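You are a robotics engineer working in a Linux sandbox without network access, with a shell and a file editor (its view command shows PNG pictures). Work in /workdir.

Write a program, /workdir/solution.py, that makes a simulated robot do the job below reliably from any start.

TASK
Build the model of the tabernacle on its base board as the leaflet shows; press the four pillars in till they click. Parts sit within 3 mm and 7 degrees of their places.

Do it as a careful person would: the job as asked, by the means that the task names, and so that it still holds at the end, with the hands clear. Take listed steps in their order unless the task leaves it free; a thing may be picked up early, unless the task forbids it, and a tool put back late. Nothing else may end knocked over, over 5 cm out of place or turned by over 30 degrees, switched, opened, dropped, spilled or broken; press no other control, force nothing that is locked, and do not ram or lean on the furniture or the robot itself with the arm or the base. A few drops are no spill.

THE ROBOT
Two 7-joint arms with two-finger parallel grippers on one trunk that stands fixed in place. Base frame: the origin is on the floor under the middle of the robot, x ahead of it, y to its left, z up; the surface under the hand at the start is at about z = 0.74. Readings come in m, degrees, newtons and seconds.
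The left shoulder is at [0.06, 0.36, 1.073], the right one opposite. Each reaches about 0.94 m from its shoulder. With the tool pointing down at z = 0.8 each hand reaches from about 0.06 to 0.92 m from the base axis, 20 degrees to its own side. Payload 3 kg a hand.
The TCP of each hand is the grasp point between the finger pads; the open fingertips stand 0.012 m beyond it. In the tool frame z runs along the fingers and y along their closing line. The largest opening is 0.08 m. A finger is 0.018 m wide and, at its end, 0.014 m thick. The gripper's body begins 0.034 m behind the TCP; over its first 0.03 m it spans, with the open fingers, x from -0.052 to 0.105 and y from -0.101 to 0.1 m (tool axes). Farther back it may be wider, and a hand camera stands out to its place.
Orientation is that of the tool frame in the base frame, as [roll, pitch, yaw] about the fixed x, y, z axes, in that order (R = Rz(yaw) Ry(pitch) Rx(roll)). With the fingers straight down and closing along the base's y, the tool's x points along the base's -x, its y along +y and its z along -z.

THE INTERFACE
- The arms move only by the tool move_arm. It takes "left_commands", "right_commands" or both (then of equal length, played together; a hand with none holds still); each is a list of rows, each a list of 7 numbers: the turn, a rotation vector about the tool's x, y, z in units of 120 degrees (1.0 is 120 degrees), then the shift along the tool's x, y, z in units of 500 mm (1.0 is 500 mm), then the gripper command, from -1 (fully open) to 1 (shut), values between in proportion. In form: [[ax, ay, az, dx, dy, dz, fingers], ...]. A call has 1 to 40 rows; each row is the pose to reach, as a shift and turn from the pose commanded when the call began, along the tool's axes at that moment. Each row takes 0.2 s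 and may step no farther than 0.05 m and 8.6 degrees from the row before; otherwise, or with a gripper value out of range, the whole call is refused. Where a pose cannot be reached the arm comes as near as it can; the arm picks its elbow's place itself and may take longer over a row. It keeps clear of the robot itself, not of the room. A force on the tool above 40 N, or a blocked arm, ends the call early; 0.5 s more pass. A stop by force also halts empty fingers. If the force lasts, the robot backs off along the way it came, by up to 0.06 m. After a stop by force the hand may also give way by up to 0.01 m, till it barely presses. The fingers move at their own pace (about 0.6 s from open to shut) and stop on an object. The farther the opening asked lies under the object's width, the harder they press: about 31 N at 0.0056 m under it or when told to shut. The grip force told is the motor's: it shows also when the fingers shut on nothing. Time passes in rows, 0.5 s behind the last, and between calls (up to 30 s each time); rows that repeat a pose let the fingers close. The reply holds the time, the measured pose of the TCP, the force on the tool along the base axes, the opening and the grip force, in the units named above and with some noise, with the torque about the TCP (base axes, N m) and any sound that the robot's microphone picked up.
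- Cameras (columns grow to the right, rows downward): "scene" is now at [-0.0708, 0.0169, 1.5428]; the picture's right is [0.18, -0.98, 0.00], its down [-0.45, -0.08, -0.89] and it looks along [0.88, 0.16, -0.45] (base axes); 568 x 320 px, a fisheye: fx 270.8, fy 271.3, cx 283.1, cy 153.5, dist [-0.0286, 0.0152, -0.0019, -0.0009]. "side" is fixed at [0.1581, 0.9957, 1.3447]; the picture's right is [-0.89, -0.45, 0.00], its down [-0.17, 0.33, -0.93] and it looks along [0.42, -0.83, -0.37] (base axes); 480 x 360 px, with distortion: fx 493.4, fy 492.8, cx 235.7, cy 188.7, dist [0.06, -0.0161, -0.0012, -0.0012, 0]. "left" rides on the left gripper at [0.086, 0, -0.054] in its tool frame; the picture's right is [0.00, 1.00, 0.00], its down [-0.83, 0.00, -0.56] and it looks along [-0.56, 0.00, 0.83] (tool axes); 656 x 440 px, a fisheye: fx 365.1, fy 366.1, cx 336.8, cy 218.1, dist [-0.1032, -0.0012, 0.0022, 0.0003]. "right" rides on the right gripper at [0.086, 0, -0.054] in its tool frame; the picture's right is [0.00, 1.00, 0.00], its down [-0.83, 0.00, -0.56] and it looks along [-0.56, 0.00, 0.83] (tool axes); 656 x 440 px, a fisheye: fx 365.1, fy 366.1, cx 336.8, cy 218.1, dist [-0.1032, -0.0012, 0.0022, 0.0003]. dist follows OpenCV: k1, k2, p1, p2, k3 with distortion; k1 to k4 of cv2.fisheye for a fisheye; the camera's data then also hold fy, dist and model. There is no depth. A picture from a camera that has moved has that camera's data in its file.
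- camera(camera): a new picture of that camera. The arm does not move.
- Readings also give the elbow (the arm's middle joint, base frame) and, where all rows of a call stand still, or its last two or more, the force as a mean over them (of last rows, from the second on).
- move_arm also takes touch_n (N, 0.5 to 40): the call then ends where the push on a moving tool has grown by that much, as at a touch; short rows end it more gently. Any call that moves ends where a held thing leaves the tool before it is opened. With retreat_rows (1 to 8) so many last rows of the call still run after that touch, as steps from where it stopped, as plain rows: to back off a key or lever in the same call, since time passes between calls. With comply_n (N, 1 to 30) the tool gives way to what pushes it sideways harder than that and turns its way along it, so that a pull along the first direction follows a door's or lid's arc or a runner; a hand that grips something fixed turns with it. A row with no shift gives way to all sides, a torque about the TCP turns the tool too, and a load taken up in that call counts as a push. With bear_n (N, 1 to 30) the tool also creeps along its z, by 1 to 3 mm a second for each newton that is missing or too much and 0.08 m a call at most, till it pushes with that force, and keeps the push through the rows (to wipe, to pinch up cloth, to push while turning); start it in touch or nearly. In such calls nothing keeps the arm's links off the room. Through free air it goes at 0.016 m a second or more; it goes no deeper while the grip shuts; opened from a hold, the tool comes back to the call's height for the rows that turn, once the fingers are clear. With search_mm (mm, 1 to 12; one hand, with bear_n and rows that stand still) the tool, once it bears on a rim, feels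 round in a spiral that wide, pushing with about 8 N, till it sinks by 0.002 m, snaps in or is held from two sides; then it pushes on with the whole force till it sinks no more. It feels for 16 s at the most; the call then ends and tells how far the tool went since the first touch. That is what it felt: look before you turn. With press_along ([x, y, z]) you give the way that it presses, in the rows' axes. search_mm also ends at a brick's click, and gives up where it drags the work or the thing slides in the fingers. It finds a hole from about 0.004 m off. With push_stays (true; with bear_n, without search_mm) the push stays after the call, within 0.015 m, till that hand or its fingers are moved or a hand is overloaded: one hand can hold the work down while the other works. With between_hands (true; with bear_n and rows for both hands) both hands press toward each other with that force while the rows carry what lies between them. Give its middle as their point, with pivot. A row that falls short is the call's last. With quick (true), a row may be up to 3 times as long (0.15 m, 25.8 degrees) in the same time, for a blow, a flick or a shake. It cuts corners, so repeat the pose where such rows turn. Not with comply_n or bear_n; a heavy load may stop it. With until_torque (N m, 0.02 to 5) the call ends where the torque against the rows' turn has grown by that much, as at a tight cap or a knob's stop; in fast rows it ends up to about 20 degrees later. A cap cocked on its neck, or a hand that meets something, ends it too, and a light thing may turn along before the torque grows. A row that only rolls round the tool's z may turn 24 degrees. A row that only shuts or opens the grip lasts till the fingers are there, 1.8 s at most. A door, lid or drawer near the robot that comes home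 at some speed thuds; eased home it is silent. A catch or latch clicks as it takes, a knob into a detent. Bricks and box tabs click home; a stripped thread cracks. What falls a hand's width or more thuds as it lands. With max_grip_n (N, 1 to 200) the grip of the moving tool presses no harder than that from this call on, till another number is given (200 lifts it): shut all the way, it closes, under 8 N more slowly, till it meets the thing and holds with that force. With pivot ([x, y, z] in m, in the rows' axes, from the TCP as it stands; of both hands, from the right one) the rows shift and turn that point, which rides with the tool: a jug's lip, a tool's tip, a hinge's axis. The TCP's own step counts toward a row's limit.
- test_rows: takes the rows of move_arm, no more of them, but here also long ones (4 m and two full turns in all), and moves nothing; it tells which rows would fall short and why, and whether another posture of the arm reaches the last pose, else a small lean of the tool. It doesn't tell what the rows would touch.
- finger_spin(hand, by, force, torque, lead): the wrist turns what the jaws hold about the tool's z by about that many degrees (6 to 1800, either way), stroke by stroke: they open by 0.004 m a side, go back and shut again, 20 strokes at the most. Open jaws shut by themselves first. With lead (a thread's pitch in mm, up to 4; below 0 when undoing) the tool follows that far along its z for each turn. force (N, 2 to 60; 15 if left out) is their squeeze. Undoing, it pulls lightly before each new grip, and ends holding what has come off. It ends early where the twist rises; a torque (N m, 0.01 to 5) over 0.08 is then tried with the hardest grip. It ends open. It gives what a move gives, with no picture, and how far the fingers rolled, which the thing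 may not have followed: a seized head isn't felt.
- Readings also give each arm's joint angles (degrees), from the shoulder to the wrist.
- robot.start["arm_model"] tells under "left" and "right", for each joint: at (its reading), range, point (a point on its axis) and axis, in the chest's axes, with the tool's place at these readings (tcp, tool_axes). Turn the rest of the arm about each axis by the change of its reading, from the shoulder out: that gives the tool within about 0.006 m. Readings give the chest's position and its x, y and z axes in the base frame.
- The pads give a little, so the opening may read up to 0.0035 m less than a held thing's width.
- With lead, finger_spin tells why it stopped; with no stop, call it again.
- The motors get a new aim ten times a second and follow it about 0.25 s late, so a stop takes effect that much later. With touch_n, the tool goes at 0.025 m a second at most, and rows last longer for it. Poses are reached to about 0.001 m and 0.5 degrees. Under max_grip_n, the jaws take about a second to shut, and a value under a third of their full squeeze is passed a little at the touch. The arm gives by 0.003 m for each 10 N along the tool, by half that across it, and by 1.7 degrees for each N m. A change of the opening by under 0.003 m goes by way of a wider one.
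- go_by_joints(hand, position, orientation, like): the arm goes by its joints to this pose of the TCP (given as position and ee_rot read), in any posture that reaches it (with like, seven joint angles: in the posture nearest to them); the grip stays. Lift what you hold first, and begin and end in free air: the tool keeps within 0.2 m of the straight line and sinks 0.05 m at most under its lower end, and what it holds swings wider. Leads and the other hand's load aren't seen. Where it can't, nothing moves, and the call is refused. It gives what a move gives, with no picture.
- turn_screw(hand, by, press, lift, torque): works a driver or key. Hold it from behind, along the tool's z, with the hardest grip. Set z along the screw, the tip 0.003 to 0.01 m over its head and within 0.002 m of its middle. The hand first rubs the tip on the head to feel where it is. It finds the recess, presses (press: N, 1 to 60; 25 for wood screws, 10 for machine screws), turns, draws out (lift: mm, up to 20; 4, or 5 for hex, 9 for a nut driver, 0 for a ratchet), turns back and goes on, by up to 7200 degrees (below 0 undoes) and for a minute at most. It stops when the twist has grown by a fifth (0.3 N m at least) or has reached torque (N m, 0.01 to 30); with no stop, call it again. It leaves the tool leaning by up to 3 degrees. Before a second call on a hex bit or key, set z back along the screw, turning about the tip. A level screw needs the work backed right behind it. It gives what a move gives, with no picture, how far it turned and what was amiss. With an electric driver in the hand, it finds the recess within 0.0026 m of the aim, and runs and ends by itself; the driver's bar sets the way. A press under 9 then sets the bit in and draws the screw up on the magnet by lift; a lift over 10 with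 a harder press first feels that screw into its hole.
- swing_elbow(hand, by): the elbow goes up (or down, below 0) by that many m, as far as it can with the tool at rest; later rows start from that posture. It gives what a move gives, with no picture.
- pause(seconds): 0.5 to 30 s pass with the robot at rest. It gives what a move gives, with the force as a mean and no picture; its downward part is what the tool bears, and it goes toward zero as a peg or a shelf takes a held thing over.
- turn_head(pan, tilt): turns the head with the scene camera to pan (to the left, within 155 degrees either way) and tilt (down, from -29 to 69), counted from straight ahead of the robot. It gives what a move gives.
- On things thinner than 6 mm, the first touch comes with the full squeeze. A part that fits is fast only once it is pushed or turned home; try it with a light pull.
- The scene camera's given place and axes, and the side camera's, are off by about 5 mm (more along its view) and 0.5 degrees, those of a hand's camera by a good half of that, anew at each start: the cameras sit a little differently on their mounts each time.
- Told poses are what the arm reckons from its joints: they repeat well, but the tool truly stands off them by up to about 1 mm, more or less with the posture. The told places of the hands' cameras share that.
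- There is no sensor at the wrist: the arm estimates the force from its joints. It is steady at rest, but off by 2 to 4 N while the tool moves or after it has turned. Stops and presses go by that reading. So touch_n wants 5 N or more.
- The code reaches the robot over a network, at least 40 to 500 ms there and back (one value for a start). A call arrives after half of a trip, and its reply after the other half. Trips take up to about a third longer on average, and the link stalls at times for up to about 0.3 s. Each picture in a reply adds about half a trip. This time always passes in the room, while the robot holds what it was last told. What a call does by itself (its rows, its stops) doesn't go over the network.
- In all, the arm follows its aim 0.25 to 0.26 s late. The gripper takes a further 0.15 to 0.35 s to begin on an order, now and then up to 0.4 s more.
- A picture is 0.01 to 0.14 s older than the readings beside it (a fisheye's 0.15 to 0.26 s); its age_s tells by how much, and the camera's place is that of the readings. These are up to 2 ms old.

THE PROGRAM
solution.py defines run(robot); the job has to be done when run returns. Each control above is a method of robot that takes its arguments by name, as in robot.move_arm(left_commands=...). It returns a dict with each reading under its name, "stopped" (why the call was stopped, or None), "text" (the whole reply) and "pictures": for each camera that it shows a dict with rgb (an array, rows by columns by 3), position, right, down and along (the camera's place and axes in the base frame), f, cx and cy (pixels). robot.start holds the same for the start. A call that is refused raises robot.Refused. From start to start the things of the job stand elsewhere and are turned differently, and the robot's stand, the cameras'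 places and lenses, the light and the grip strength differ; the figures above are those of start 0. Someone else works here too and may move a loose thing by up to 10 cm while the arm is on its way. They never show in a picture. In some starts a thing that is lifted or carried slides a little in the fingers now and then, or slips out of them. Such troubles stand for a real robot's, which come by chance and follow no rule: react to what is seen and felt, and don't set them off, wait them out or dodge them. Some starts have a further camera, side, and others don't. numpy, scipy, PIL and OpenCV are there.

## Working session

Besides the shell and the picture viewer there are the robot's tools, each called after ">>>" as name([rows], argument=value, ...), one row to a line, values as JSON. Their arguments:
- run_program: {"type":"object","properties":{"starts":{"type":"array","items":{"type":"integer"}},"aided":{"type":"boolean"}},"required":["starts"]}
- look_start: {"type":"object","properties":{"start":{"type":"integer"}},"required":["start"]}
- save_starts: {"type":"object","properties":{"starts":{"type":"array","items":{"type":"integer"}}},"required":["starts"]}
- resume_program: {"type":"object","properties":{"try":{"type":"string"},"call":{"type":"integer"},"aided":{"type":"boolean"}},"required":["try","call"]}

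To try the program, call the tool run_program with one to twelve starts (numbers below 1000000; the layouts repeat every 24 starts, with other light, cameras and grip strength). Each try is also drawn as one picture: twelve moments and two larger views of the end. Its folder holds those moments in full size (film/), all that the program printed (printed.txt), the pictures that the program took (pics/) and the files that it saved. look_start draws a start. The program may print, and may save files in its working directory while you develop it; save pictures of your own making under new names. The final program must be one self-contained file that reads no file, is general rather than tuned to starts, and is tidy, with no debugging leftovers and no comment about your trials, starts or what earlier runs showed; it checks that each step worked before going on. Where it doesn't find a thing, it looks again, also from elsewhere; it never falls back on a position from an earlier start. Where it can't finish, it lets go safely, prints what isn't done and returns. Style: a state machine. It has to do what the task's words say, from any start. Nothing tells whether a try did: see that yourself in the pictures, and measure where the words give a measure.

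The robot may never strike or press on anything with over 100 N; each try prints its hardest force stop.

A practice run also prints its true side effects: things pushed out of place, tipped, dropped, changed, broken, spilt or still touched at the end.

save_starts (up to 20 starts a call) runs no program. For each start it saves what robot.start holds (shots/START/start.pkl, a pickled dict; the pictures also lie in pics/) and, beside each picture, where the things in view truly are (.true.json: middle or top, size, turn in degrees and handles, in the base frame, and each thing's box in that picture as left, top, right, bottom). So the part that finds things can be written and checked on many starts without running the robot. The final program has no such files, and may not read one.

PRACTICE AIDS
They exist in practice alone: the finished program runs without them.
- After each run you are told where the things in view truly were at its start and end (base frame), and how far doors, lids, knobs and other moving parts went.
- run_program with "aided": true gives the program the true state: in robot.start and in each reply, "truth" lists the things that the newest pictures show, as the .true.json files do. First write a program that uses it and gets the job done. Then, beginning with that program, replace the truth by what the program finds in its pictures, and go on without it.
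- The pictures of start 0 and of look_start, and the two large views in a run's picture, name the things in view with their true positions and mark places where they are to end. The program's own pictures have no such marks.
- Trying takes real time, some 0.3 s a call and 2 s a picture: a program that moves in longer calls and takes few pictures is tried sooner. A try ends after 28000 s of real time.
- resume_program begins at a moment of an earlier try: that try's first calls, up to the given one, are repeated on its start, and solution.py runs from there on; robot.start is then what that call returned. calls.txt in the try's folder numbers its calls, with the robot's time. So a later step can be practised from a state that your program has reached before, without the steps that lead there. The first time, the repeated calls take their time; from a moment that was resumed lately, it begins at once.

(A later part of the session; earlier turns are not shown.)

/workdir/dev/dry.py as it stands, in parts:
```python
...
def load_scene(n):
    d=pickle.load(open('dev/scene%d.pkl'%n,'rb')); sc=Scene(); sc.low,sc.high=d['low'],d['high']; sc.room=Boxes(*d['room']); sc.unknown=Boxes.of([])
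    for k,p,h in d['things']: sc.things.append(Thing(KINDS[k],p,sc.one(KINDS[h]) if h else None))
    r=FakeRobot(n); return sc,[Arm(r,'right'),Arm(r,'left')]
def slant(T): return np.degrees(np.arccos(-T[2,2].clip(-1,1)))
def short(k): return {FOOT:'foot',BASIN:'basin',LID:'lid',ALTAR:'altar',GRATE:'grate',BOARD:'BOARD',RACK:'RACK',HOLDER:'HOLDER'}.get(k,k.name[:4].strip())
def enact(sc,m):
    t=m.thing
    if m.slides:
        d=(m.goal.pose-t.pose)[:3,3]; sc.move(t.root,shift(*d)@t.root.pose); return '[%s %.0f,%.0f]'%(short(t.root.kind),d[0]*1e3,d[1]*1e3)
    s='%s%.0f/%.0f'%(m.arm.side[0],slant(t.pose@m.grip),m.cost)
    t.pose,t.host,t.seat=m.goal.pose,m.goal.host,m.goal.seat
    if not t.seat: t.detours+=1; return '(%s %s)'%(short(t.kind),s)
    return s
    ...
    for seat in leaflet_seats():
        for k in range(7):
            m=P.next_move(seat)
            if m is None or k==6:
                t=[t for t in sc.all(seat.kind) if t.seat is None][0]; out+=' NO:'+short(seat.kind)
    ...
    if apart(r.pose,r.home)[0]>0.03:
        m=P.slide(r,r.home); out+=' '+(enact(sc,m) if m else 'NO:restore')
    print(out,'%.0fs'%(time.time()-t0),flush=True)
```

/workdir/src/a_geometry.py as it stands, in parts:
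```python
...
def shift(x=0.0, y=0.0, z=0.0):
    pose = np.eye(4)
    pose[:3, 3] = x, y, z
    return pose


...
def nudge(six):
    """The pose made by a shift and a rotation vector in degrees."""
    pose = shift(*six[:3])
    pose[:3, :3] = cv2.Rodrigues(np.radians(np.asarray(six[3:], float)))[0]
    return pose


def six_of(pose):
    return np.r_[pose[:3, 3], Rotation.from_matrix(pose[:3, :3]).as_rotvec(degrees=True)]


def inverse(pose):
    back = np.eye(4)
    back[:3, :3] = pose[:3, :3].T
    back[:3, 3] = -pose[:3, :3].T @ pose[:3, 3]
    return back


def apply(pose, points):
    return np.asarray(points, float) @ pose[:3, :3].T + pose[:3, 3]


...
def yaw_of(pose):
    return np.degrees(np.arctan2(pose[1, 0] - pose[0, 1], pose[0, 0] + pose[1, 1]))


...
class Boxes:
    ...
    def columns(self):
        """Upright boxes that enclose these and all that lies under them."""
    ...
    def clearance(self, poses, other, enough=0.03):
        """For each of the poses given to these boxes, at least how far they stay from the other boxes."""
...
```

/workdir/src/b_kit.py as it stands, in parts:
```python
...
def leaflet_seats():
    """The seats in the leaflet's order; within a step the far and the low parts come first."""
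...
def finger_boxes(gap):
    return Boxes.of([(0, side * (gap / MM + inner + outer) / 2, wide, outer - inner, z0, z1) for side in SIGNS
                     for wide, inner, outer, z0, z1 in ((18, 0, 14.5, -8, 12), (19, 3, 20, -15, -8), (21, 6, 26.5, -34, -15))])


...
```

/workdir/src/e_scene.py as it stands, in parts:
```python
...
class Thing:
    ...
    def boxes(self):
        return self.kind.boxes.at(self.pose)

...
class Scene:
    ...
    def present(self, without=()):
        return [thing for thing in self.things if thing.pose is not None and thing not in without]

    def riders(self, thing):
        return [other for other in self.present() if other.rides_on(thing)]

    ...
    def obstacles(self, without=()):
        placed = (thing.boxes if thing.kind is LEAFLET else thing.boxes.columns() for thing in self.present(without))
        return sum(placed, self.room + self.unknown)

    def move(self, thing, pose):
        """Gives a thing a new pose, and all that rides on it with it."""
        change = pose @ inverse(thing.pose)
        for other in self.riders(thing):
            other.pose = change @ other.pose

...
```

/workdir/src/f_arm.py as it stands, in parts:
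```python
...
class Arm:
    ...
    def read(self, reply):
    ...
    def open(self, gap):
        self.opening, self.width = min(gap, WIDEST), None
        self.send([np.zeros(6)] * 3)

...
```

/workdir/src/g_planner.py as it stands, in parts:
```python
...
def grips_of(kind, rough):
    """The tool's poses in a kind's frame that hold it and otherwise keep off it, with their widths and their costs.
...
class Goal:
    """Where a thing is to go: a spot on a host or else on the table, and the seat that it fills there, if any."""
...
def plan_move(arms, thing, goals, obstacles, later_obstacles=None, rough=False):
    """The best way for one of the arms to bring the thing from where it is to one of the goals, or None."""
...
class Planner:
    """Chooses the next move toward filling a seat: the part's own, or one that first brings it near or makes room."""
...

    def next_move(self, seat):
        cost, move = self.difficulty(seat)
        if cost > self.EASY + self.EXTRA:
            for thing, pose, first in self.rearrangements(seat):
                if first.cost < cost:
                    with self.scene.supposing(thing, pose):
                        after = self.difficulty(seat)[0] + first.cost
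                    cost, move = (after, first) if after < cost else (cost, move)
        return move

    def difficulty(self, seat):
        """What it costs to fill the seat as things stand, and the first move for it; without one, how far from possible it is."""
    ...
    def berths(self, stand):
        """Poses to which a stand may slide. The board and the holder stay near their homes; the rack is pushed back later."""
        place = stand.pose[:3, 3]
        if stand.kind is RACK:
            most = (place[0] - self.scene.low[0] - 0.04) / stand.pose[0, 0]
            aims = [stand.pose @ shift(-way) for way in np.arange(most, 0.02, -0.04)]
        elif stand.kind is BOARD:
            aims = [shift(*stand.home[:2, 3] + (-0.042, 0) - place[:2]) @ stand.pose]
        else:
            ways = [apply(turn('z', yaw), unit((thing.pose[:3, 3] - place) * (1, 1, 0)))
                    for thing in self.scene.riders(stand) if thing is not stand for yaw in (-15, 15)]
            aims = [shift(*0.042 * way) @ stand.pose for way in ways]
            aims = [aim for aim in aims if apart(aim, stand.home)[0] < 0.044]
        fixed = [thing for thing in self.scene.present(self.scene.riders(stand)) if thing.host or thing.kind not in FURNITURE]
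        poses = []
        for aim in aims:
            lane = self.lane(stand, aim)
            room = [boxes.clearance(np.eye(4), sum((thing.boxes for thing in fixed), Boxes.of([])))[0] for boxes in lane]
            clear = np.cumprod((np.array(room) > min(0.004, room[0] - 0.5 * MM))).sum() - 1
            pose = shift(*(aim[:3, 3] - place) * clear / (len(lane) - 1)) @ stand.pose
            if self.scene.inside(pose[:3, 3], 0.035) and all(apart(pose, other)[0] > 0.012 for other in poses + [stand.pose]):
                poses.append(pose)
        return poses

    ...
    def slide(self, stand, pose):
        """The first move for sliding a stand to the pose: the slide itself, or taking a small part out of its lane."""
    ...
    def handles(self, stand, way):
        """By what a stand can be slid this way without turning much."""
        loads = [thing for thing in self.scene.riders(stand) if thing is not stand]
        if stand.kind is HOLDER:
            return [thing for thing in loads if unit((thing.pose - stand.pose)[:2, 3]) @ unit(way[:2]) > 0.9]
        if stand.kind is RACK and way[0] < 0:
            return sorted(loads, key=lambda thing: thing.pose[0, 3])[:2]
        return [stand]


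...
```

```bash
cd /workdir; export OMP_NUM_THREADS=1 OPENBLAS_NUM_THREADS=1
cat > dev/ed.py <<'E'
def sub(path,a,b,cnt=1):
    path='/workdir/'+(path if '/' in path else __import__('glob').glob('/workdir/src/'+path+'*')[0][9:])
    s=open(path).read(); assert a in s,(path,a); open(path,'w').write(s.replace(a,b,cnt))
E
python3 - <<'E'
import sys; sys.path.insert(0,'dev')
from ed import sub
sub('e',"change = pose @ inverse(thing.pose)\n","change = nudge(six_of(pose @ inverse(thing.pose)))\n")
sub('e',"""        before = thing.pose
        self.move(thing, pose)
        try:
            yield
        finally:
            self.move(thing, before)
""","""        before = [(other, other.pose) for other in self.riders(thing)]
        self.move(thing, pose)
        yield
        for other, pose in before:
            other.pose = pose
""")
sub('e',"(600, right - 106, 1600","(600, right - 105, 1600")
E
(timeout 570 python3 dev/dry.py "range(0,12)" > v/a.txt 2>&1 &  timeout 570 python3 dev/dry.py "range(12,24)" > v/b.txt 2>&1; wait); cat v/a.txt v/b.txt
```

```text
 0 r0/0 (ark l0/6) [RACK -118,2] (foot l35/9) r0/1 (show r0/5) r5/1 r0/0 l5/0 r0/0 r0/4 r0/0 (lid r25/6) l0/1 r15/1 r5/0 r0/0 r0/0 l15/5 r5/3 l0/1 l0/1 l5/1 [RACK -120,2] r15/3 r5/0 [RACK 238,-4] 57s
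 1 r0/0 r0/1 r0/0 r0/0 r10/2 r0/0 r0/1 r10/1 (lid r0/5) r5/0 r10/1 r0/0 r0/0 r0/0 r10/4 r10/3 l5/1 l0/1 l15/5 NO:red NO:purp 5s
 2 r0/0 r0/2 r5/1 r5/0 r10/1 r10/0 r10/3 r10/1 r10/1 r15/1 r10/0 r0/0 r0/0 NO:shor r10/4 r10/3 l20/2 [RACK -111,-13] r5/1 r25/5 r15/1 [RACK 111,13] 3s
 3 r0/0 r0/1 r10/1 r15/1 l25/3 r0/0 r0/3 (basin r15/6) r0/0 r20/2 r25/2 r10/0 r5/0 r0/0 NO:shor NO:long l10/2 l5/1 l15/5 [RACK -87,-1] NO:red l20/1 [RACK 87,1] 7s
 4 r0/0 r0/3 r5/1 r0/0 r10/2 (lamp r0/5) r0/0 r0/1 r15/2 r5/1 r10/1 r0/0 r0/0 r0/0 r10/3 r0/2 l5/1 l0/1 l15/4 [RACK -143,8] r10/2 r5/0 [RACK 143,-8] 3s
 5 r0/0 NO:foot r0/0 r5/0 r0/0 r20/1 [HOLDER 37,19] (grate r25/5) r0/1 r10/4 (lid r5/5) r0/0 r10/1 r0/0 r0/0 r0/0 r10/3 r5/1 r5/1 r0/1 r5/1 r20/5 r15/1 71s
 6 r0/0 r0/1 r0/0 r0/0 l0/0 r0/0 r0/1 NO:basin [HOLDER -21,36] (lid r15/6) l0/1 r15/1 r5/0 r0/0 r0/0 l10/4 r10/5 l0/1 l0/1 l5/1 [RACK -183,-23] r15/3 r5/0 [RACK 183,23] 32s
 7 (altar r5/5) r0/0 (foot r20/8) r0/1 r0/0 r0/0 r0/0 r0/0 r10/2 [HOLDER -27,32] r10/1 (lid r0/6) r0/0 r5/1 r0/0 r0/0 r0/0 NO:shor NO:long r5/2 l10/1 [RACK -97,-10] r0/1 r20/4 r10/1 [RACK 97,10] 99s
 8 (altar r0/6) r0/0 r0/1 r0/1 r0/0 r5/0 (lamp r10/5) r0/0 r0/1 r0/0 (lid r25/8) r0/1 r10/1 r0/0 r0/0 r0/0 r10/4 r0/2 l5/1 l0/1 r10/3 [RACK -126,9] r5/2 r0/0 [RACK 126,-9] 15s
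 9 (altar r5/5) r0/0 r0/1 r0/0 r0/0 r5/0 r0/0 r10/4 r0/0 r0/1 r10/1 r0/0 r0/0 r0/0 r10/5 [RACK -75,-0] r0/3 l5/1 l0/1 l15/4 [RACK -160,-1] r5/2 r0/0 [RACK 235,1] 7s
10 r5/1 r0/1 (show r10/4) r0/0 r5/0 r0/0 r0/0 (grate r10/5) r0/1 r20/4 r0/0 r5/1 r0/0 r0/0 r0/0 r10/2 r15/3 l5/1 l0/1 l10/4 NO:red NO:purp 5s
11 r0/0 r0/2 r0/0 r0/0 l5/0 r0/0 r0/1 (basin r15/9) r0/0 (lid r0/5) l0/0 r10/1 r0/0 r0/0 r0/0 l15/2 r10/3 l0/1 l0/1 l5/1 l25/6 l5/0 19s
12 r0/0 r5/2 r0/0 r0/0 r0/3 r10/0 r10/2 r0/0 r0/1 r10/1 r0/0 r0/0 r0/0 l15/2 r5/2 l0/1 l0/1 l5/2 [RACK -186,-20] r10/2 r0/0 [RACK 186,20] 4s
13 r0/0 r0/1 [HOLDER -31,28] r10/2 r0/0 r5/0 r10/0 (grate r20/5) r0/1 r0/0 r5/0 r10/1 r0/0 r0/0 r0/0 r15/5 r5/2 l5/1 l0/1 l10/3 [RACK -183,-30] r5/2 r0/0 [RACK 183,30] 21s
14 (altar r11/8) r0/0 r0/1 r0/0 r0/0 r5/0 (lamp r0/5) r0/0 r0/1 r0/0 r5/2 r10/1 r0/0 r15/1 r0/0 r10/4 r20/4 l5/1 l5/1 l15/6 NO:red NO:purp 29s
15 r0/0 r5/2 r0/0 r0/0 r10/1 r0/0 r0/1 r0/0 r0/1 r10/1 r0/0 r0/0 r0/0 r10/5 r0/3 r5/1 l5/1 r15/5 [RACK -140,7] r5/2 r0/0 [RACK 140,-7] 3s
16 r5/0 (foot l5/6) r0/1 r0/0 r0/0 (ark r5/3) r0/0 r0/0 r0/1 NO:basin r5/1 r5/1 r0/0 r0/0 r0/0 r5/2 r5/1 r0/1 l0/1 r5/1 [RACK -106,1] r0/2 r0/0 [RACK 106,-1] 18s
17 r0/0 r0/1 r20/5 r0/0 r0/0 (lamp r0/6) r0/0 r0/1 r0/0 r5/1 r5/1 r0/0 r0/0 r0/0 l15/2 [RACK -72,-3] r5/1 l0/1 l0/1 l5/2 [RACK -160,-8] r10/2 r0/0 [RACK 232,11] 5s
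18 r5/2 NO:foot r0/0 r0/0 r5/0 r25/2 r0/2 r5/0 [HOLDER 42,4] (lid r5/5) r0/0 r10/1 r0/0 r0/0 r0/0 r5/3 r0/1 l5/1 l0/1 r5/2 [RACK -100,-5] r10/2 r0/0 [RACK 100,5] 70s
19 NO:altar [RACK -41,-5] (foot l20/6) r0/1 r0/0 r0/0 r5/0 r0/0 [HOLDER 20,37] (grate r25/6) r0/1 r0/0 r20/2 r10/1 r0/0 r0/0 r0/0 r10/4 r0/2 l5/0 r0/0 r5/2 [RACK -79,-10] r10/2 r0/0 [RACK 121,15] 68s
20 r20/4 r0/1 [HOLDER 37,19] r25/3 r0/0 r0/0 r5/0 r0/4 r15/2 r30/4 r10/1 r0/0 r5/0 r0/0 r5/2 r0/1 l0/1 l0/1 l5/2 [RACK -123,-18] r10/2 r0/0 [RACK 123,18] 21s
21 r0/0 r0/1 r0/0 r0/0 (ark r0/3) r5/0 r5/1 (grate r18/10) r0/1 [HOLDER -23,35] r0/0 r5/1 r10/1 r0/0 r0/0 r0/0 NO:shor r5/3 l10/1 l5/1 [RACK -132,14] r0/1 r15/3 r10/0 [RACK 132,-14] 47s
22 r10/0 r0/1 (show r0/7) r0/0 r5/0 r0/0 r0/0 r0/1 r5/1 (lid r5/5) r0/0 r5/1 r0/0 r0/0 r0/0 r5/2 r0/1 l5/1 l0/1 l10/3 [RACK -146,-25] r5/2 r0/0 [RACK 146,25] 5s
23 r0/0 r0/1 r5/1 r5/0 r15/1 (lamp r0/5) r0/0 (grate r15/4) r0/1 r10/1 (lid r25/7) r10/1 r20/1 r10/0 r0/0 r0/0 NO:shor NO:long l15/3 l15/2 [RACK -152,19] r5/1 r20/3 r10/1 [RACK 152,-19] 6s
```

```bash
cd /workdir; export OMP_NUM_THREADS=1 OPENBLAS_NUM_THREADS=1
cat > dev/t7.py <<'E'
import sys; sys.path.insert(0,'dev')
from dry import *
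sc,arms=load_scene(3); P=Planner(sc,arms)
for seat in leaflet_seats()[:13]:
    t=[t for t in sc.all(seat.kind) if t.seat is None][0]; host=sc.one(seat.host); t.pose,t.host,t.seat=host.pose@seat.spot,host,seat
b=sc.one(BOARD); B=P.berths(b); print([p[:3,3]-b.pose[:3,3] for p in B]); print(len(grips_of(BOARD,False)[0]))
print(P.slide(b,B[0]))
m=plan_move(arms,b,[Goal(b.pose)],sc.obstacles([b])); print(m and m.cost)
g,w,_=grips_of(BOARD,False); T=b.pose@g
print(HAND.clearance(T,sc.obstacles([b])).max(), finger_boxes(0.021).clearance(T,sc.obstacles([b])).max())
for n,k in ((5,FOOT),(18,FOOT),(6,BASIN),(16,BASIN),(19,ALTAR)):
    sc,arms=load_scene(n); print(n,[(short(t.kind),(t.pose[:2,3]*1e3).round().astype(int).tolist()) for t in sc.things if not t.host],sc.low,yaw_of(sc.one(k).pose))
E
python3 dev/t7.py
```

```text
[array([-0.042,  0.   ,  0.   ])]
60
None
None
0.0017455459366565451 0.0017750707305433256
5 [('BOARD', [755, -210]), ('leaf', [862, -251]), ('RACK', [672, 67]), ('HOLDER', [618, -485]), ('altar', [778, -460]), ('foot', [666, 146]), ('lamp', [627, -372]), ('show', [631, -119]), ('ince', [625, -296]), ('ark', [603, -190]), ('grate', [584, -606]), ('basin', [842, -565]), ('lid', [740, -522])] [ 0.53  -0.638] 0.0
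18 [('BOARD', [745, -149]), ('leaf', [859, -190]), ('RACK', [667, 124]), ('HOLDER', [679, -446]), ('altar', [760, -538]), ('foot', [633, 209]), ('lamp', [760, -395]), ('show', [569, -331]), ('ince', [603, -288]), ('ark', [597, -81]), ('grate', [771, -484]), ('basin', [826, -441]), ('lid', [630, -531])] [ 0.527 -0.59 ] 0.0
6 [('BOARD', [752, -101]), ('leaf', [852, -133]), ('RACK', [750, 166]), ('HOLDER', [618, -379]), ('altar', [712, -352]), ('foot', [578, -31]), ('lamp', [806, -373]), ('show', [631, -97]), ('ince', [645, -246]), ('ark', [573, 119]), ('grate', [563, -199]), ('basin', [932, -442]), ('lid', [630, -493])] [ 0.527 -0.542] 0.0
16 [('BOARD', [746, -178]), ('leaf', [852, -166]), ('RACK', [673, 94]), ('HOLDER', [615, -444]), ('altar', [753, -490]), ('foot', [836, 177]), ('lamp', [595, -128]), ('show', [628, -209]), ('ince', [577, -259]), ('ark', [596, -22]), ('grate', [555, -333]), ('basin', [905, -476]), ('lid', [812, -478])] [ 0.527 -0.59 ] 0.0
19 [('BOARD', [756, -160]), ('leaf', [858, -190]), ('RACK', [688, 135]), ('HOLDER', [621, -452]), ('altar', [918, -475]), ('foot', [862, 121]), ('lamp', [814, -407]), ('show', [617, -60]), ('ince', [632, -106]), ('ark', [572, -246]), ('grate', [589, -553]), ('basin', [773, -470]), ('lid', [579, -366])] [ 0.527 -0.587] 36.0
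```

```bash
cd /workdir; export OMP_NUM_THREADS=1 OPENBLAS_NUM_THREADS=1
python3 - <<'E'
import sys; sys.path.insert(0,'dev')
from ed import sub
sub('g','''    def next_move(self, seat):
        cost, move = self.difficulty(seat)
''','''    def draw_near(self, kind):
        """The first move for sliding the board or the rack toward the robot, if that gains much."""
        stand = self.scene.one(kind)
        poses = [pose for pose in self.berths(stand) if stand.pose[0, 3] - pose[0, 3] > 0.015]
        return next(filter(None, (self.slide(stand, pose) for pose in poses)), None)

    def push_home(self):
        """The first move for bringing the rack back to where it stood."""
        rack = self.scene.one(RACK)
        way = apply(inverse(rack.pose), rack.home[:3, 3])[0]
        return self.slide(rack, rack.pose @ shift(way)) if abs(way) > 0.02 else None

    def next_move(self, seat):
        cost, move = self.difficulty(seat)
''')
sub('g','''            most = (place[0] - self.scene.low[0] - 0.04) / stand.pose[0, 0]
            aims = [stand.pose @ shift(-way) for way in np.arange(most, 0.02, -0.04)]
''','''            foremost = min([thing.pose[0, 3] for thing in self.scene.riders(stand)[1:]] + [place[0] + 0.01])
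            most = (foremost - self.scene.low[0] - 0.05) / stand.pose[0, 0]
            ways = np.r_[np.arange(-most, -0.015, 0.04), np.arange(0.06, self.scene.low[0] + 0.37 - place[0], 0.06)]
            aims = [stand.pose @ shift(way) for way in ways]
''')
sub('g','''        if stand.kind is RACK and way[0] < 0:
            return sorted(loads, key=lambda thing: thing.pose[0, 3])[:2]
''','''        if stand.kind is RACK and loads:
            return sorted(loads, key=lambda thing: thing.pose[0, 3])[:2]
''')
s=open('dev/dry.py').read()
s=s.replace("""        for k in range(7):
            m=P.next_move(seat)
""","""        if seat.step in prep:
            m=P.draw_near(prep.pop(seat.step))
            if m: out+=' '+enact(sc,m)
        for k in range(7):
            m=P.next_move(seat)
""").replace("P=Planner(sc,arms)","P=Planner(sc,arms); prep={4:BOARD,5:RACK}").replace("m=P.slide(r,r.home)","m=P.push_home()")
open('dev/dry.py','w').write(s)
E
(timeout 1570 python3 dev/dry.py "range(0,12)" > v/a.txt 2>&1 &  timeout 1570 python3 dev/dry.py "range(12,24)" > v/b.txt 2>&1; wait); cat v/a.txt v/b.txt
```

```text
 0 r0/0 (ark l0/6) [RACK -123,2] (foot l35/9) r0/1 (show r0/5) r5/1 r0/0 l5/0 r0/0 r0/4 r0/0 (lid r25/5) l0/1 r15/1 r5/0 r0/0 r0/0 l15/5 r5/3 l0/1 l0/1 l5/1 [RACK -115,2] r15/3 r5/0 [RACK 238,-4] 56s
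 1 r0/0 r0/1 r0/0 r0/0 r10/2 r0/0 r0/1 r10/1 (lid r0/5) r5/0 r10/1 r0/0 r0/0 r0/0 [RACK -90,12] r10/4 r0/2 l5/1 l0/1 r15/4 [RACK -114,15] r10/2 r0/0 [RACK 204,-28] 5s
 2 r0/0 r0/2 r5/1 r5/0 r10/1 r10/0 r10/3 r10/1 r10/1 r15/1 r10/0 r0/0 r0/0 [RACK -37,-4] NO:shor r10/4 r10/2 r10/2 [RACK -75,-9] r5/1 r25/5 r15/1 [RACK 111,13] 3s
 3 r0/0 r0/1 r10/1 r15/1 l25/3 r0/0 r0/3 (basin r15/6) r0/0 r20/2 r25/2 r10/0 r5/0 r0/0 [RACK -52,-0] NO:shor NO:long l10/2 l5/1 l15/5 NO:red l20/1 [RACK 52,0] 6s
 4 r0/0 r0/3 r5/1 r0/0 r10/2 (lamp r0/5) r0/0 r0/1 r15/2 r5/1 r10/1 r0/0 r0/0 r0/0 [RACK -28,2] r10/3 r0/2 l5/1 l0/1 l15/4 [RACK -115,7] r10/2 r5/0 [RACK 143,-8] 4s
 5 r0/0 [RACK 180,-9] r5/3 r0/0 r5/0 r0/0 r20/1 [HOLDER 37,19] (grate r25/5) r0/1 r10/4 (lid r5/6) r5/1 r10/1 r0/0 r0/0 r0/0 [RACK -167,8] r10/3 r5/1 r5/1 r0/1 r5/1 [RACK -115,6] r0/2 r0/0 [RACK 102,-5] 68s
 6 r0/0 r0/1 r0/0 r0/0 l0/0 r0/0 r0/1 NO:basin [HOLDER -21,36] (lid r15/6) l0/1 r15/1 r5/0 r0/0 r0/0 [RACK -68,-8] l10/4 r0/3 l0/1 l0/1 l5/1 [RACK -114,-14] r15/3 r5/0 [RACK 183,23] 29s
 7 (altar r5/5) r0/0 [RACK 119,12] r0/1 r0/0 r0/0 r0/0 r0/0 r10/2 [HOLDER -27,32] r10/1 (lid r0/6) r0/0 r5/1 r0/0 r0/0 r0/0 [RACK -182,-19] NO:shor NO:long r0/1 r0/1 r5/2 [RACK -114,-12] r0/2 r0/0 [RACK 177,18] 85s
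 8 (altar r0/6) r0/0 r0/1 r0/1 r0/0 r5/0 (lamp r10/5) r0/0 r0/1 r0/0 (lid r25/8) r0/1 r10/1 r0/0 r0/0 r0/0 r10/4 r0/2 l5/1 l0/1 r10/3 [RACK -126,9] r5/2 r0/0 [RACK 126,-9] 15s
 9 (altar r5/5) r0/0 r0/1 r0/0 r0/0 r5/0 r0/0 r10/4 r0/0 r0/1 r10/1 r0/0 r0/0 r0/0 [RACK -120,-0] r10/5 r0/3 l5/1 l0/1 r5/3 [RACK -115,-0] r5/2 r0/0 [RACK 235,1] 6s
10 r5/1 r0/1 (show r10/4) r0/0 r5/0 r0/0 r0/0 (grate r10/5) r0/1 r20/4 r0/0 [BOARD -42,0] r5/1 r0/0 r0/0 r0/0 [RACK -97,16] r0/1 r0/1 l0/1 l0/1 l5/1 [RACK -114,19] r10/2 r0/0 [RACK 211,-35] 5s
11 r0/0 r0/2 r0/0 r0/0 l5/0 r0/0 r0/1 (basin r15/9) r0/0 (lid r0/5) l0/0 [BOARD -42,0] r5/1 r0/0 r0/0 r0/0 [RACK -50,-0] l5/1 r5/1 l0/1 l0/1 l0/1 l20/3 l0/0 [RACK 50,0] 17s
12 r0/0 r5/2 r0/0 r0/0 r0/3 r10/0 r10/2 r0/0 r0/1 r10/1 r0/0 r0/0 r0/0 [RACK -72,-8] l15/2 r5/1 l0/1 l0/1 l5/2 [RACK -114,-12] r10/2 r0/0 [RACK 186,20] 4s
13 r0/0 r0/1 [HOLDER -31,28] r10/2 r0/0 r5/0 r10/0 (grate r20/5) r0/1 r0/0 r5/0 r10/1 r0/0 r0/0 r0/0 [RACK -69,-11] r15/5 r5/1 l5/1 l0/1 l10/3 [RACK -114,-18] r5/2 r0/0 [RACK 183,30] 21s
14 (altar r11/8) r0/0 r0/1 r0/0 r0/0 r5/0 (lamp r0/5) r0/0 r0/1 r0/0 r5/2 r10/1 r0/0 r15/1 r0/0 [RACK -110,8] r10/3 r0/1 l5/1 l0/1 r15/4 [RACK -115,8] r10/2 r5/0 [RACK 225,-17] 27s
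15 r0/0 r5/2 r0/0 r0/0 r10/1 r0/0 r0/1 r0/0 r0/1 r10/1 r0/0 r0/0 r0/0 [RACK -25,1] r10/5 r0/3 r5/1 l5/1 r5/2 [RACK -115,6] r5/2 r0/0 [RACK 140,-7] 3s
16 r5/0 (foot l5/6) r0/1 r0/0 r0/0 (ark r5/3) r0/0 r0/0 r0/1 NO:basin r5/1 r5/1 r0/0 r0/0 r0/0 r5/2 r5/1 r0/1 l0/1 r5/1 [RACK -106,1] r0/2 r0/0 [RACK 106,-1] 16s
17 r0/0 r0/1 r20/5 r0/0 r0/0 (lamp r0/6) r0/0 r0/1 r0/0 r5/1 [BOARD -42,-0] r5/1 r0/0 r0/0 r0/0 [RACK -117,-6] r0/1 r0/1 l0/1 l0/1 l5/1 l25/5 l0/0 [RACK 117,6] 4s
18 r5/2 [RACK 180,8] (foot l5/4) r0/1 r0/0 r0/0 r5/0 r25/2 r0/2 r5/0 [HOLDER 42,4] (lid r5/5) r5/0 r10/1 r0/0 r0/0 r0/0 [RACK -165,-8] r5/3 r0/1 l5/1 l0/1 l5/3 [RACK -115,-5] r10/2 r0/0 [RACK 100,5] 69s
19 NO:altar NO:foot r0/0 r0/0 r5/0 r0/0 [HOLDER 20,37] (grate r25/6) r0/1 r0/0 r20/2 r10/1 r0/0 r0/0 r0/0 r10/4 r0/2 l5/1 l0/1 l15/4 [RACK -121,-15] r10/2 r0/0 [RACK 121,15] 63s
20 r20/4 r0/1 [HOLDER 37,19] r25/3 r0/0 r0/0 r5/0 r0/4 r15/2 r30/4 [BOARD -42,0] r5/1 r0/0 r0/0 r0/0 r0/1 r0/1 l0/1 l0/1 l0/1 l20/4 l0/0 19s
21 r0/0 r0/1 r0/0 r0/0 (ark r0/3) r5/0 r5/1 (grate r18/10) r0/1 [HOLDER -23,35] r0/0 r5/1 r10/1 r0/0 r0/0 r0/0 [RACK -58,6] NO:shor r5/3 r5/1 l5/1 r10/3 [RACK -114,12] r5/2 r0/0 [RACK 172,-18] 41s
22 r10/0 r0/1 (show r0/7) r0/0 r5/0 r0/0 r0/0 r0/1 r5/1 (lid r5/5) r0/0 [BOARD -42,-0] r5/1 r0/0 r0/0 r0/0 [RACK -32,-5] r0/1 r0/1 l0/1 l0/1 l5/1 [RACK -114,-19] r5/2 r0/0 [RACK 146,25] 5s
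23 r0/0 r0/1 r5/1 r5/0 r15/1 (lamp r0/5) r0/0 (grate r15/4) r0/1 r10/1 (lid r25/7) r10/1 r20/1 r10/0 r0/0 r0/0 [RACK -38,5] NO:shor NO:long r15/3 l15/2 [RACK -114,14] r5/1 r20/3 r10/1 [RACK 152,-19] 5s
```

```bash
cd /workdir; export OMP_NUM_THREADS=1 OPENBLAS_NUM_THREADS=1
cat > dev/t7.py <<'E'
import sys; sys.path.insert(0,'dev')
from dry import *
sc,arms=load_scene(4); P=Planner(sc,arms)
for seat in leaflet_seats()[:9]:
    t=[t for t in sc.all(seat.kind) if t.seat is None][0]; host=sc.one(seat.host); t.pose,t.host,t.seat=host.pose@seat.spot,host,seat
b=sc.one(BOARD); B=P.berths(b); print([p[:3,3]-b.pose[:3,3] for p in B]); print(len(grips_of(BOARD,False)[0]))
g,w,_=grips_of(BOARD,False); T=b.pose@g
for gi,t in zip(g,T):
    s=''
    for o in sc.present([b]):
        c=HAND.clearance(t,o.boxes.columns() if o.kind is not LEAFLET else o.boxes)[0]; f=finger_boxes(0.022).clearance(t,o.boxes.columns() if o.kind is not LEAFLET else o.boxes)[0]
        if c<0.004: s+=' H:%s %.1f'%(short(o.kind),c*1e3)
        if f<0.002: s+=' F:%s %.1f'%(short(o.kind),f*1e3)
    print((gi@shift(z=0.007))[:3,3],'%.0f'%slant(t),gi[0,0]>0,s)
E
python3 dev/t7.py | head -64
```

```text
[array([-0.042,  0.   ,  0.   ])]
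60
[-0.045 -0.046  0.026] 0 False  F:ince 0.5
[-0.045 -0.046  0.026] 0 True  F:ince 0.5
[-0.045 -0.046  0.026] 5 False  H:lamp 1.7 F:ince 0.5
[-0.045 -0.046  0.026] 5 True  H:lamp 1.7 F:ince 0.5
[-0.045 -0.046  0.026] 10 False  H:lamp -0.9 F:ince 0.5
[-0.045 -0.046  0.026] 10 True  H:lamp -0.9 F:ince 0.5
[-0.045 -0.046  0.026] 10 False  F:ince 0.5
[-0.045 -0.046  0.026] 10 True  F:ince 0.5
[-0.045 -0.046  0.026] 5 False  F:ince 0.5
[-0.045 -0.046  0.026] 5 True  F:ince 0.5
[-0.045  0.046  0.026] 0 False  H:leaf -12.3 F:ince 0.5
[-0.045  0.046  0.026] 0 True  H:leaf -12.3 F:ince 0.5
[-0.045  0.046  0.026] 5 False  H:leaf -13.3 H:lamp 1.7 F:ince 0.5
[-0.045  0.046  0.026] 5 True  H:leaf -13.3 H:lamp 1.7 F:ince 0.5
[-0.045  0.046  0.026] 10 False  H:leaf -14.5 H:lamp -0.9 F:ince 0.5
[-0.045  0.046  0.026] 10 True  H:leaf -14.5 H:lamp -0.9 F:ince 0.5
[-0.045  0.046  0.026] 10 False  H:leaf -11.9 F:ince 0.5
[-0.045  0.046  0.026] 10 True  H:leaf -11.9 F:ince 0.5
[-0.045  0.046  0.026] 5 False  H:leaf -11.3 F:ince 0.5
[-0.045  0.046  0.026] 5 True  H:leaf -11.3 F:ince 0.5
[-0.012 -0.046  0.026] 0 False  H:lamp 3.9 F:lamp -11.1
[-0.012 -0.046  0.026] 0 True  H:lamp 3.9 F:lamp -11.1
[-0.012 -0.046  0.026] 5 False  H:lamp 1.7 F:lamp -11.1
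[-0.012 -0.046  0.026] 5 True  H:lamp 1.7 F:lamp -11.1
[-0.012 -0.046  0.026] 10 False  H:lamp -0.8 F:lamp -11.1
[-0.012 -0.046  0.026] 10 True  H:lamp -0.8 F:lamp -11.1
[-0.012 -0.046  0.026] 10 False  H:lamp 3.7 F:lamp -10.6
[-0.012 -0.046  0.026] 10 True  H:lamp 3.7 F:lamp -10.6
[-0.012 -0.046  0.026] 5 False  H:lamp 3.7 F:lamp -11.1
[-0.012 -0.046  0.026] 5 True  H:lamp 3.7 F:lamp -11.1
[-0.012  0.046  0.026] 0 False  H:leaf -13.6 H:lamp 3.9 F:show -7.9
[-0.012  0.046  0.026] 0 True  H:leaf -13.6 H:lamp 3.9 F:show -7.9
[-0.012  0.046  0.026] 5 False  H:leaf -14.7 H:lamp 1.7 F:show -8.5
[-0.012  0.046  0.026] 5 True  H:leaf -14.7 H:lamp 1.7 F:show -8.5
[-0.012  0.046  0.026] 10 False  H:leaf -15.9 H:lamp -0.8 F:show -8.5
[-0.012  0.046  0.026] 10 True  H:leaf -15.9 H:lamp -0.8 F:show -8.5
[-0.012  0.046  0.026] 10 False  H:leaf -13.3 H:lamp 3.7 F:show -8.5
[-0.012  0.046  0.026] 10 True  H:leaf -13.3 H:lamp 3.7 F:show -8.5
[-0.012  0.046  0.026] 5 False  H:leaf -12.7 H:lamp 3.7 F:show -8.2
[-0.012  0.046  0.026] 5 True  H:leaf -12.7 H:lamp 3.7 F:show -8.2
[ 0.03  -0.046  0.026] 0 False  H:lamp 3.9 F:lamp -4.6
[ 0.03  -0.046  0.026] 0 True  H:lamp 3.9 F:lamp -4.6
[ 0.03  -0.046  0.026] 5 False  F:lamp -2.6
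[ 0.03  -0.046  0.026] 5 True  F:lamp -2.6
[ 0.03  -0.046  0.026] 10 False  F:lamp -1.6
[ 0.03  -0.046  0.026] 10 True  F:lamp -1.6
[ 0.03  -0.046  0.026] 10 False  H:lamp -0.9 F:lamp -11.1
[ 0.03  -0.046  0.026] 10 True  H:lamp -0.9 F:lamp -11.1
[ 0.03  -0.046  0.026] 5 False  H:lamp 1.7 F:lamp -7.9
[ 0.03  -0.046  0.026] 5 True  H:lamp 1.7 F:lamp -7.9
[0.03  0.046 0.026] 0 False  H:leaf -15.4 H:lamp 3.9 F:show 1.7
[0.03  0.046 0.026] 0 True  H:leaf -15.4 H:lamp 3.9 F:show 1.7
[0.03  0.046 0.026] 5 False  H:leaf -16.5 F:show 1.4
[0.03  0.046 0.026] 5 True  H:leaf -16.5 F:show 1.4
[0.03  0.046 0.026] 10 False  H:leaf -17.7 F:show 1.0
[0.03  0.046 0.026] 10 True  H:leaf -17.7 F:show 1.0
[0.03  0.046 0.026] 10 False  H:leaf -15.1 H:lamp -0.9 F:show -0.2
[0.03  0.046 0.026] 10 True  H:leaf -15.1 H:lamp -0.9 F:show -0.2
[0.03  0.046 0.026] 5 False  H:leaf -14.5 H:lamp 1.7 F:show 0.8
[0.03  0.046 0.026] 5 True  H:leaf -14.5 H:lamp 1.7 F:show 0.8
```

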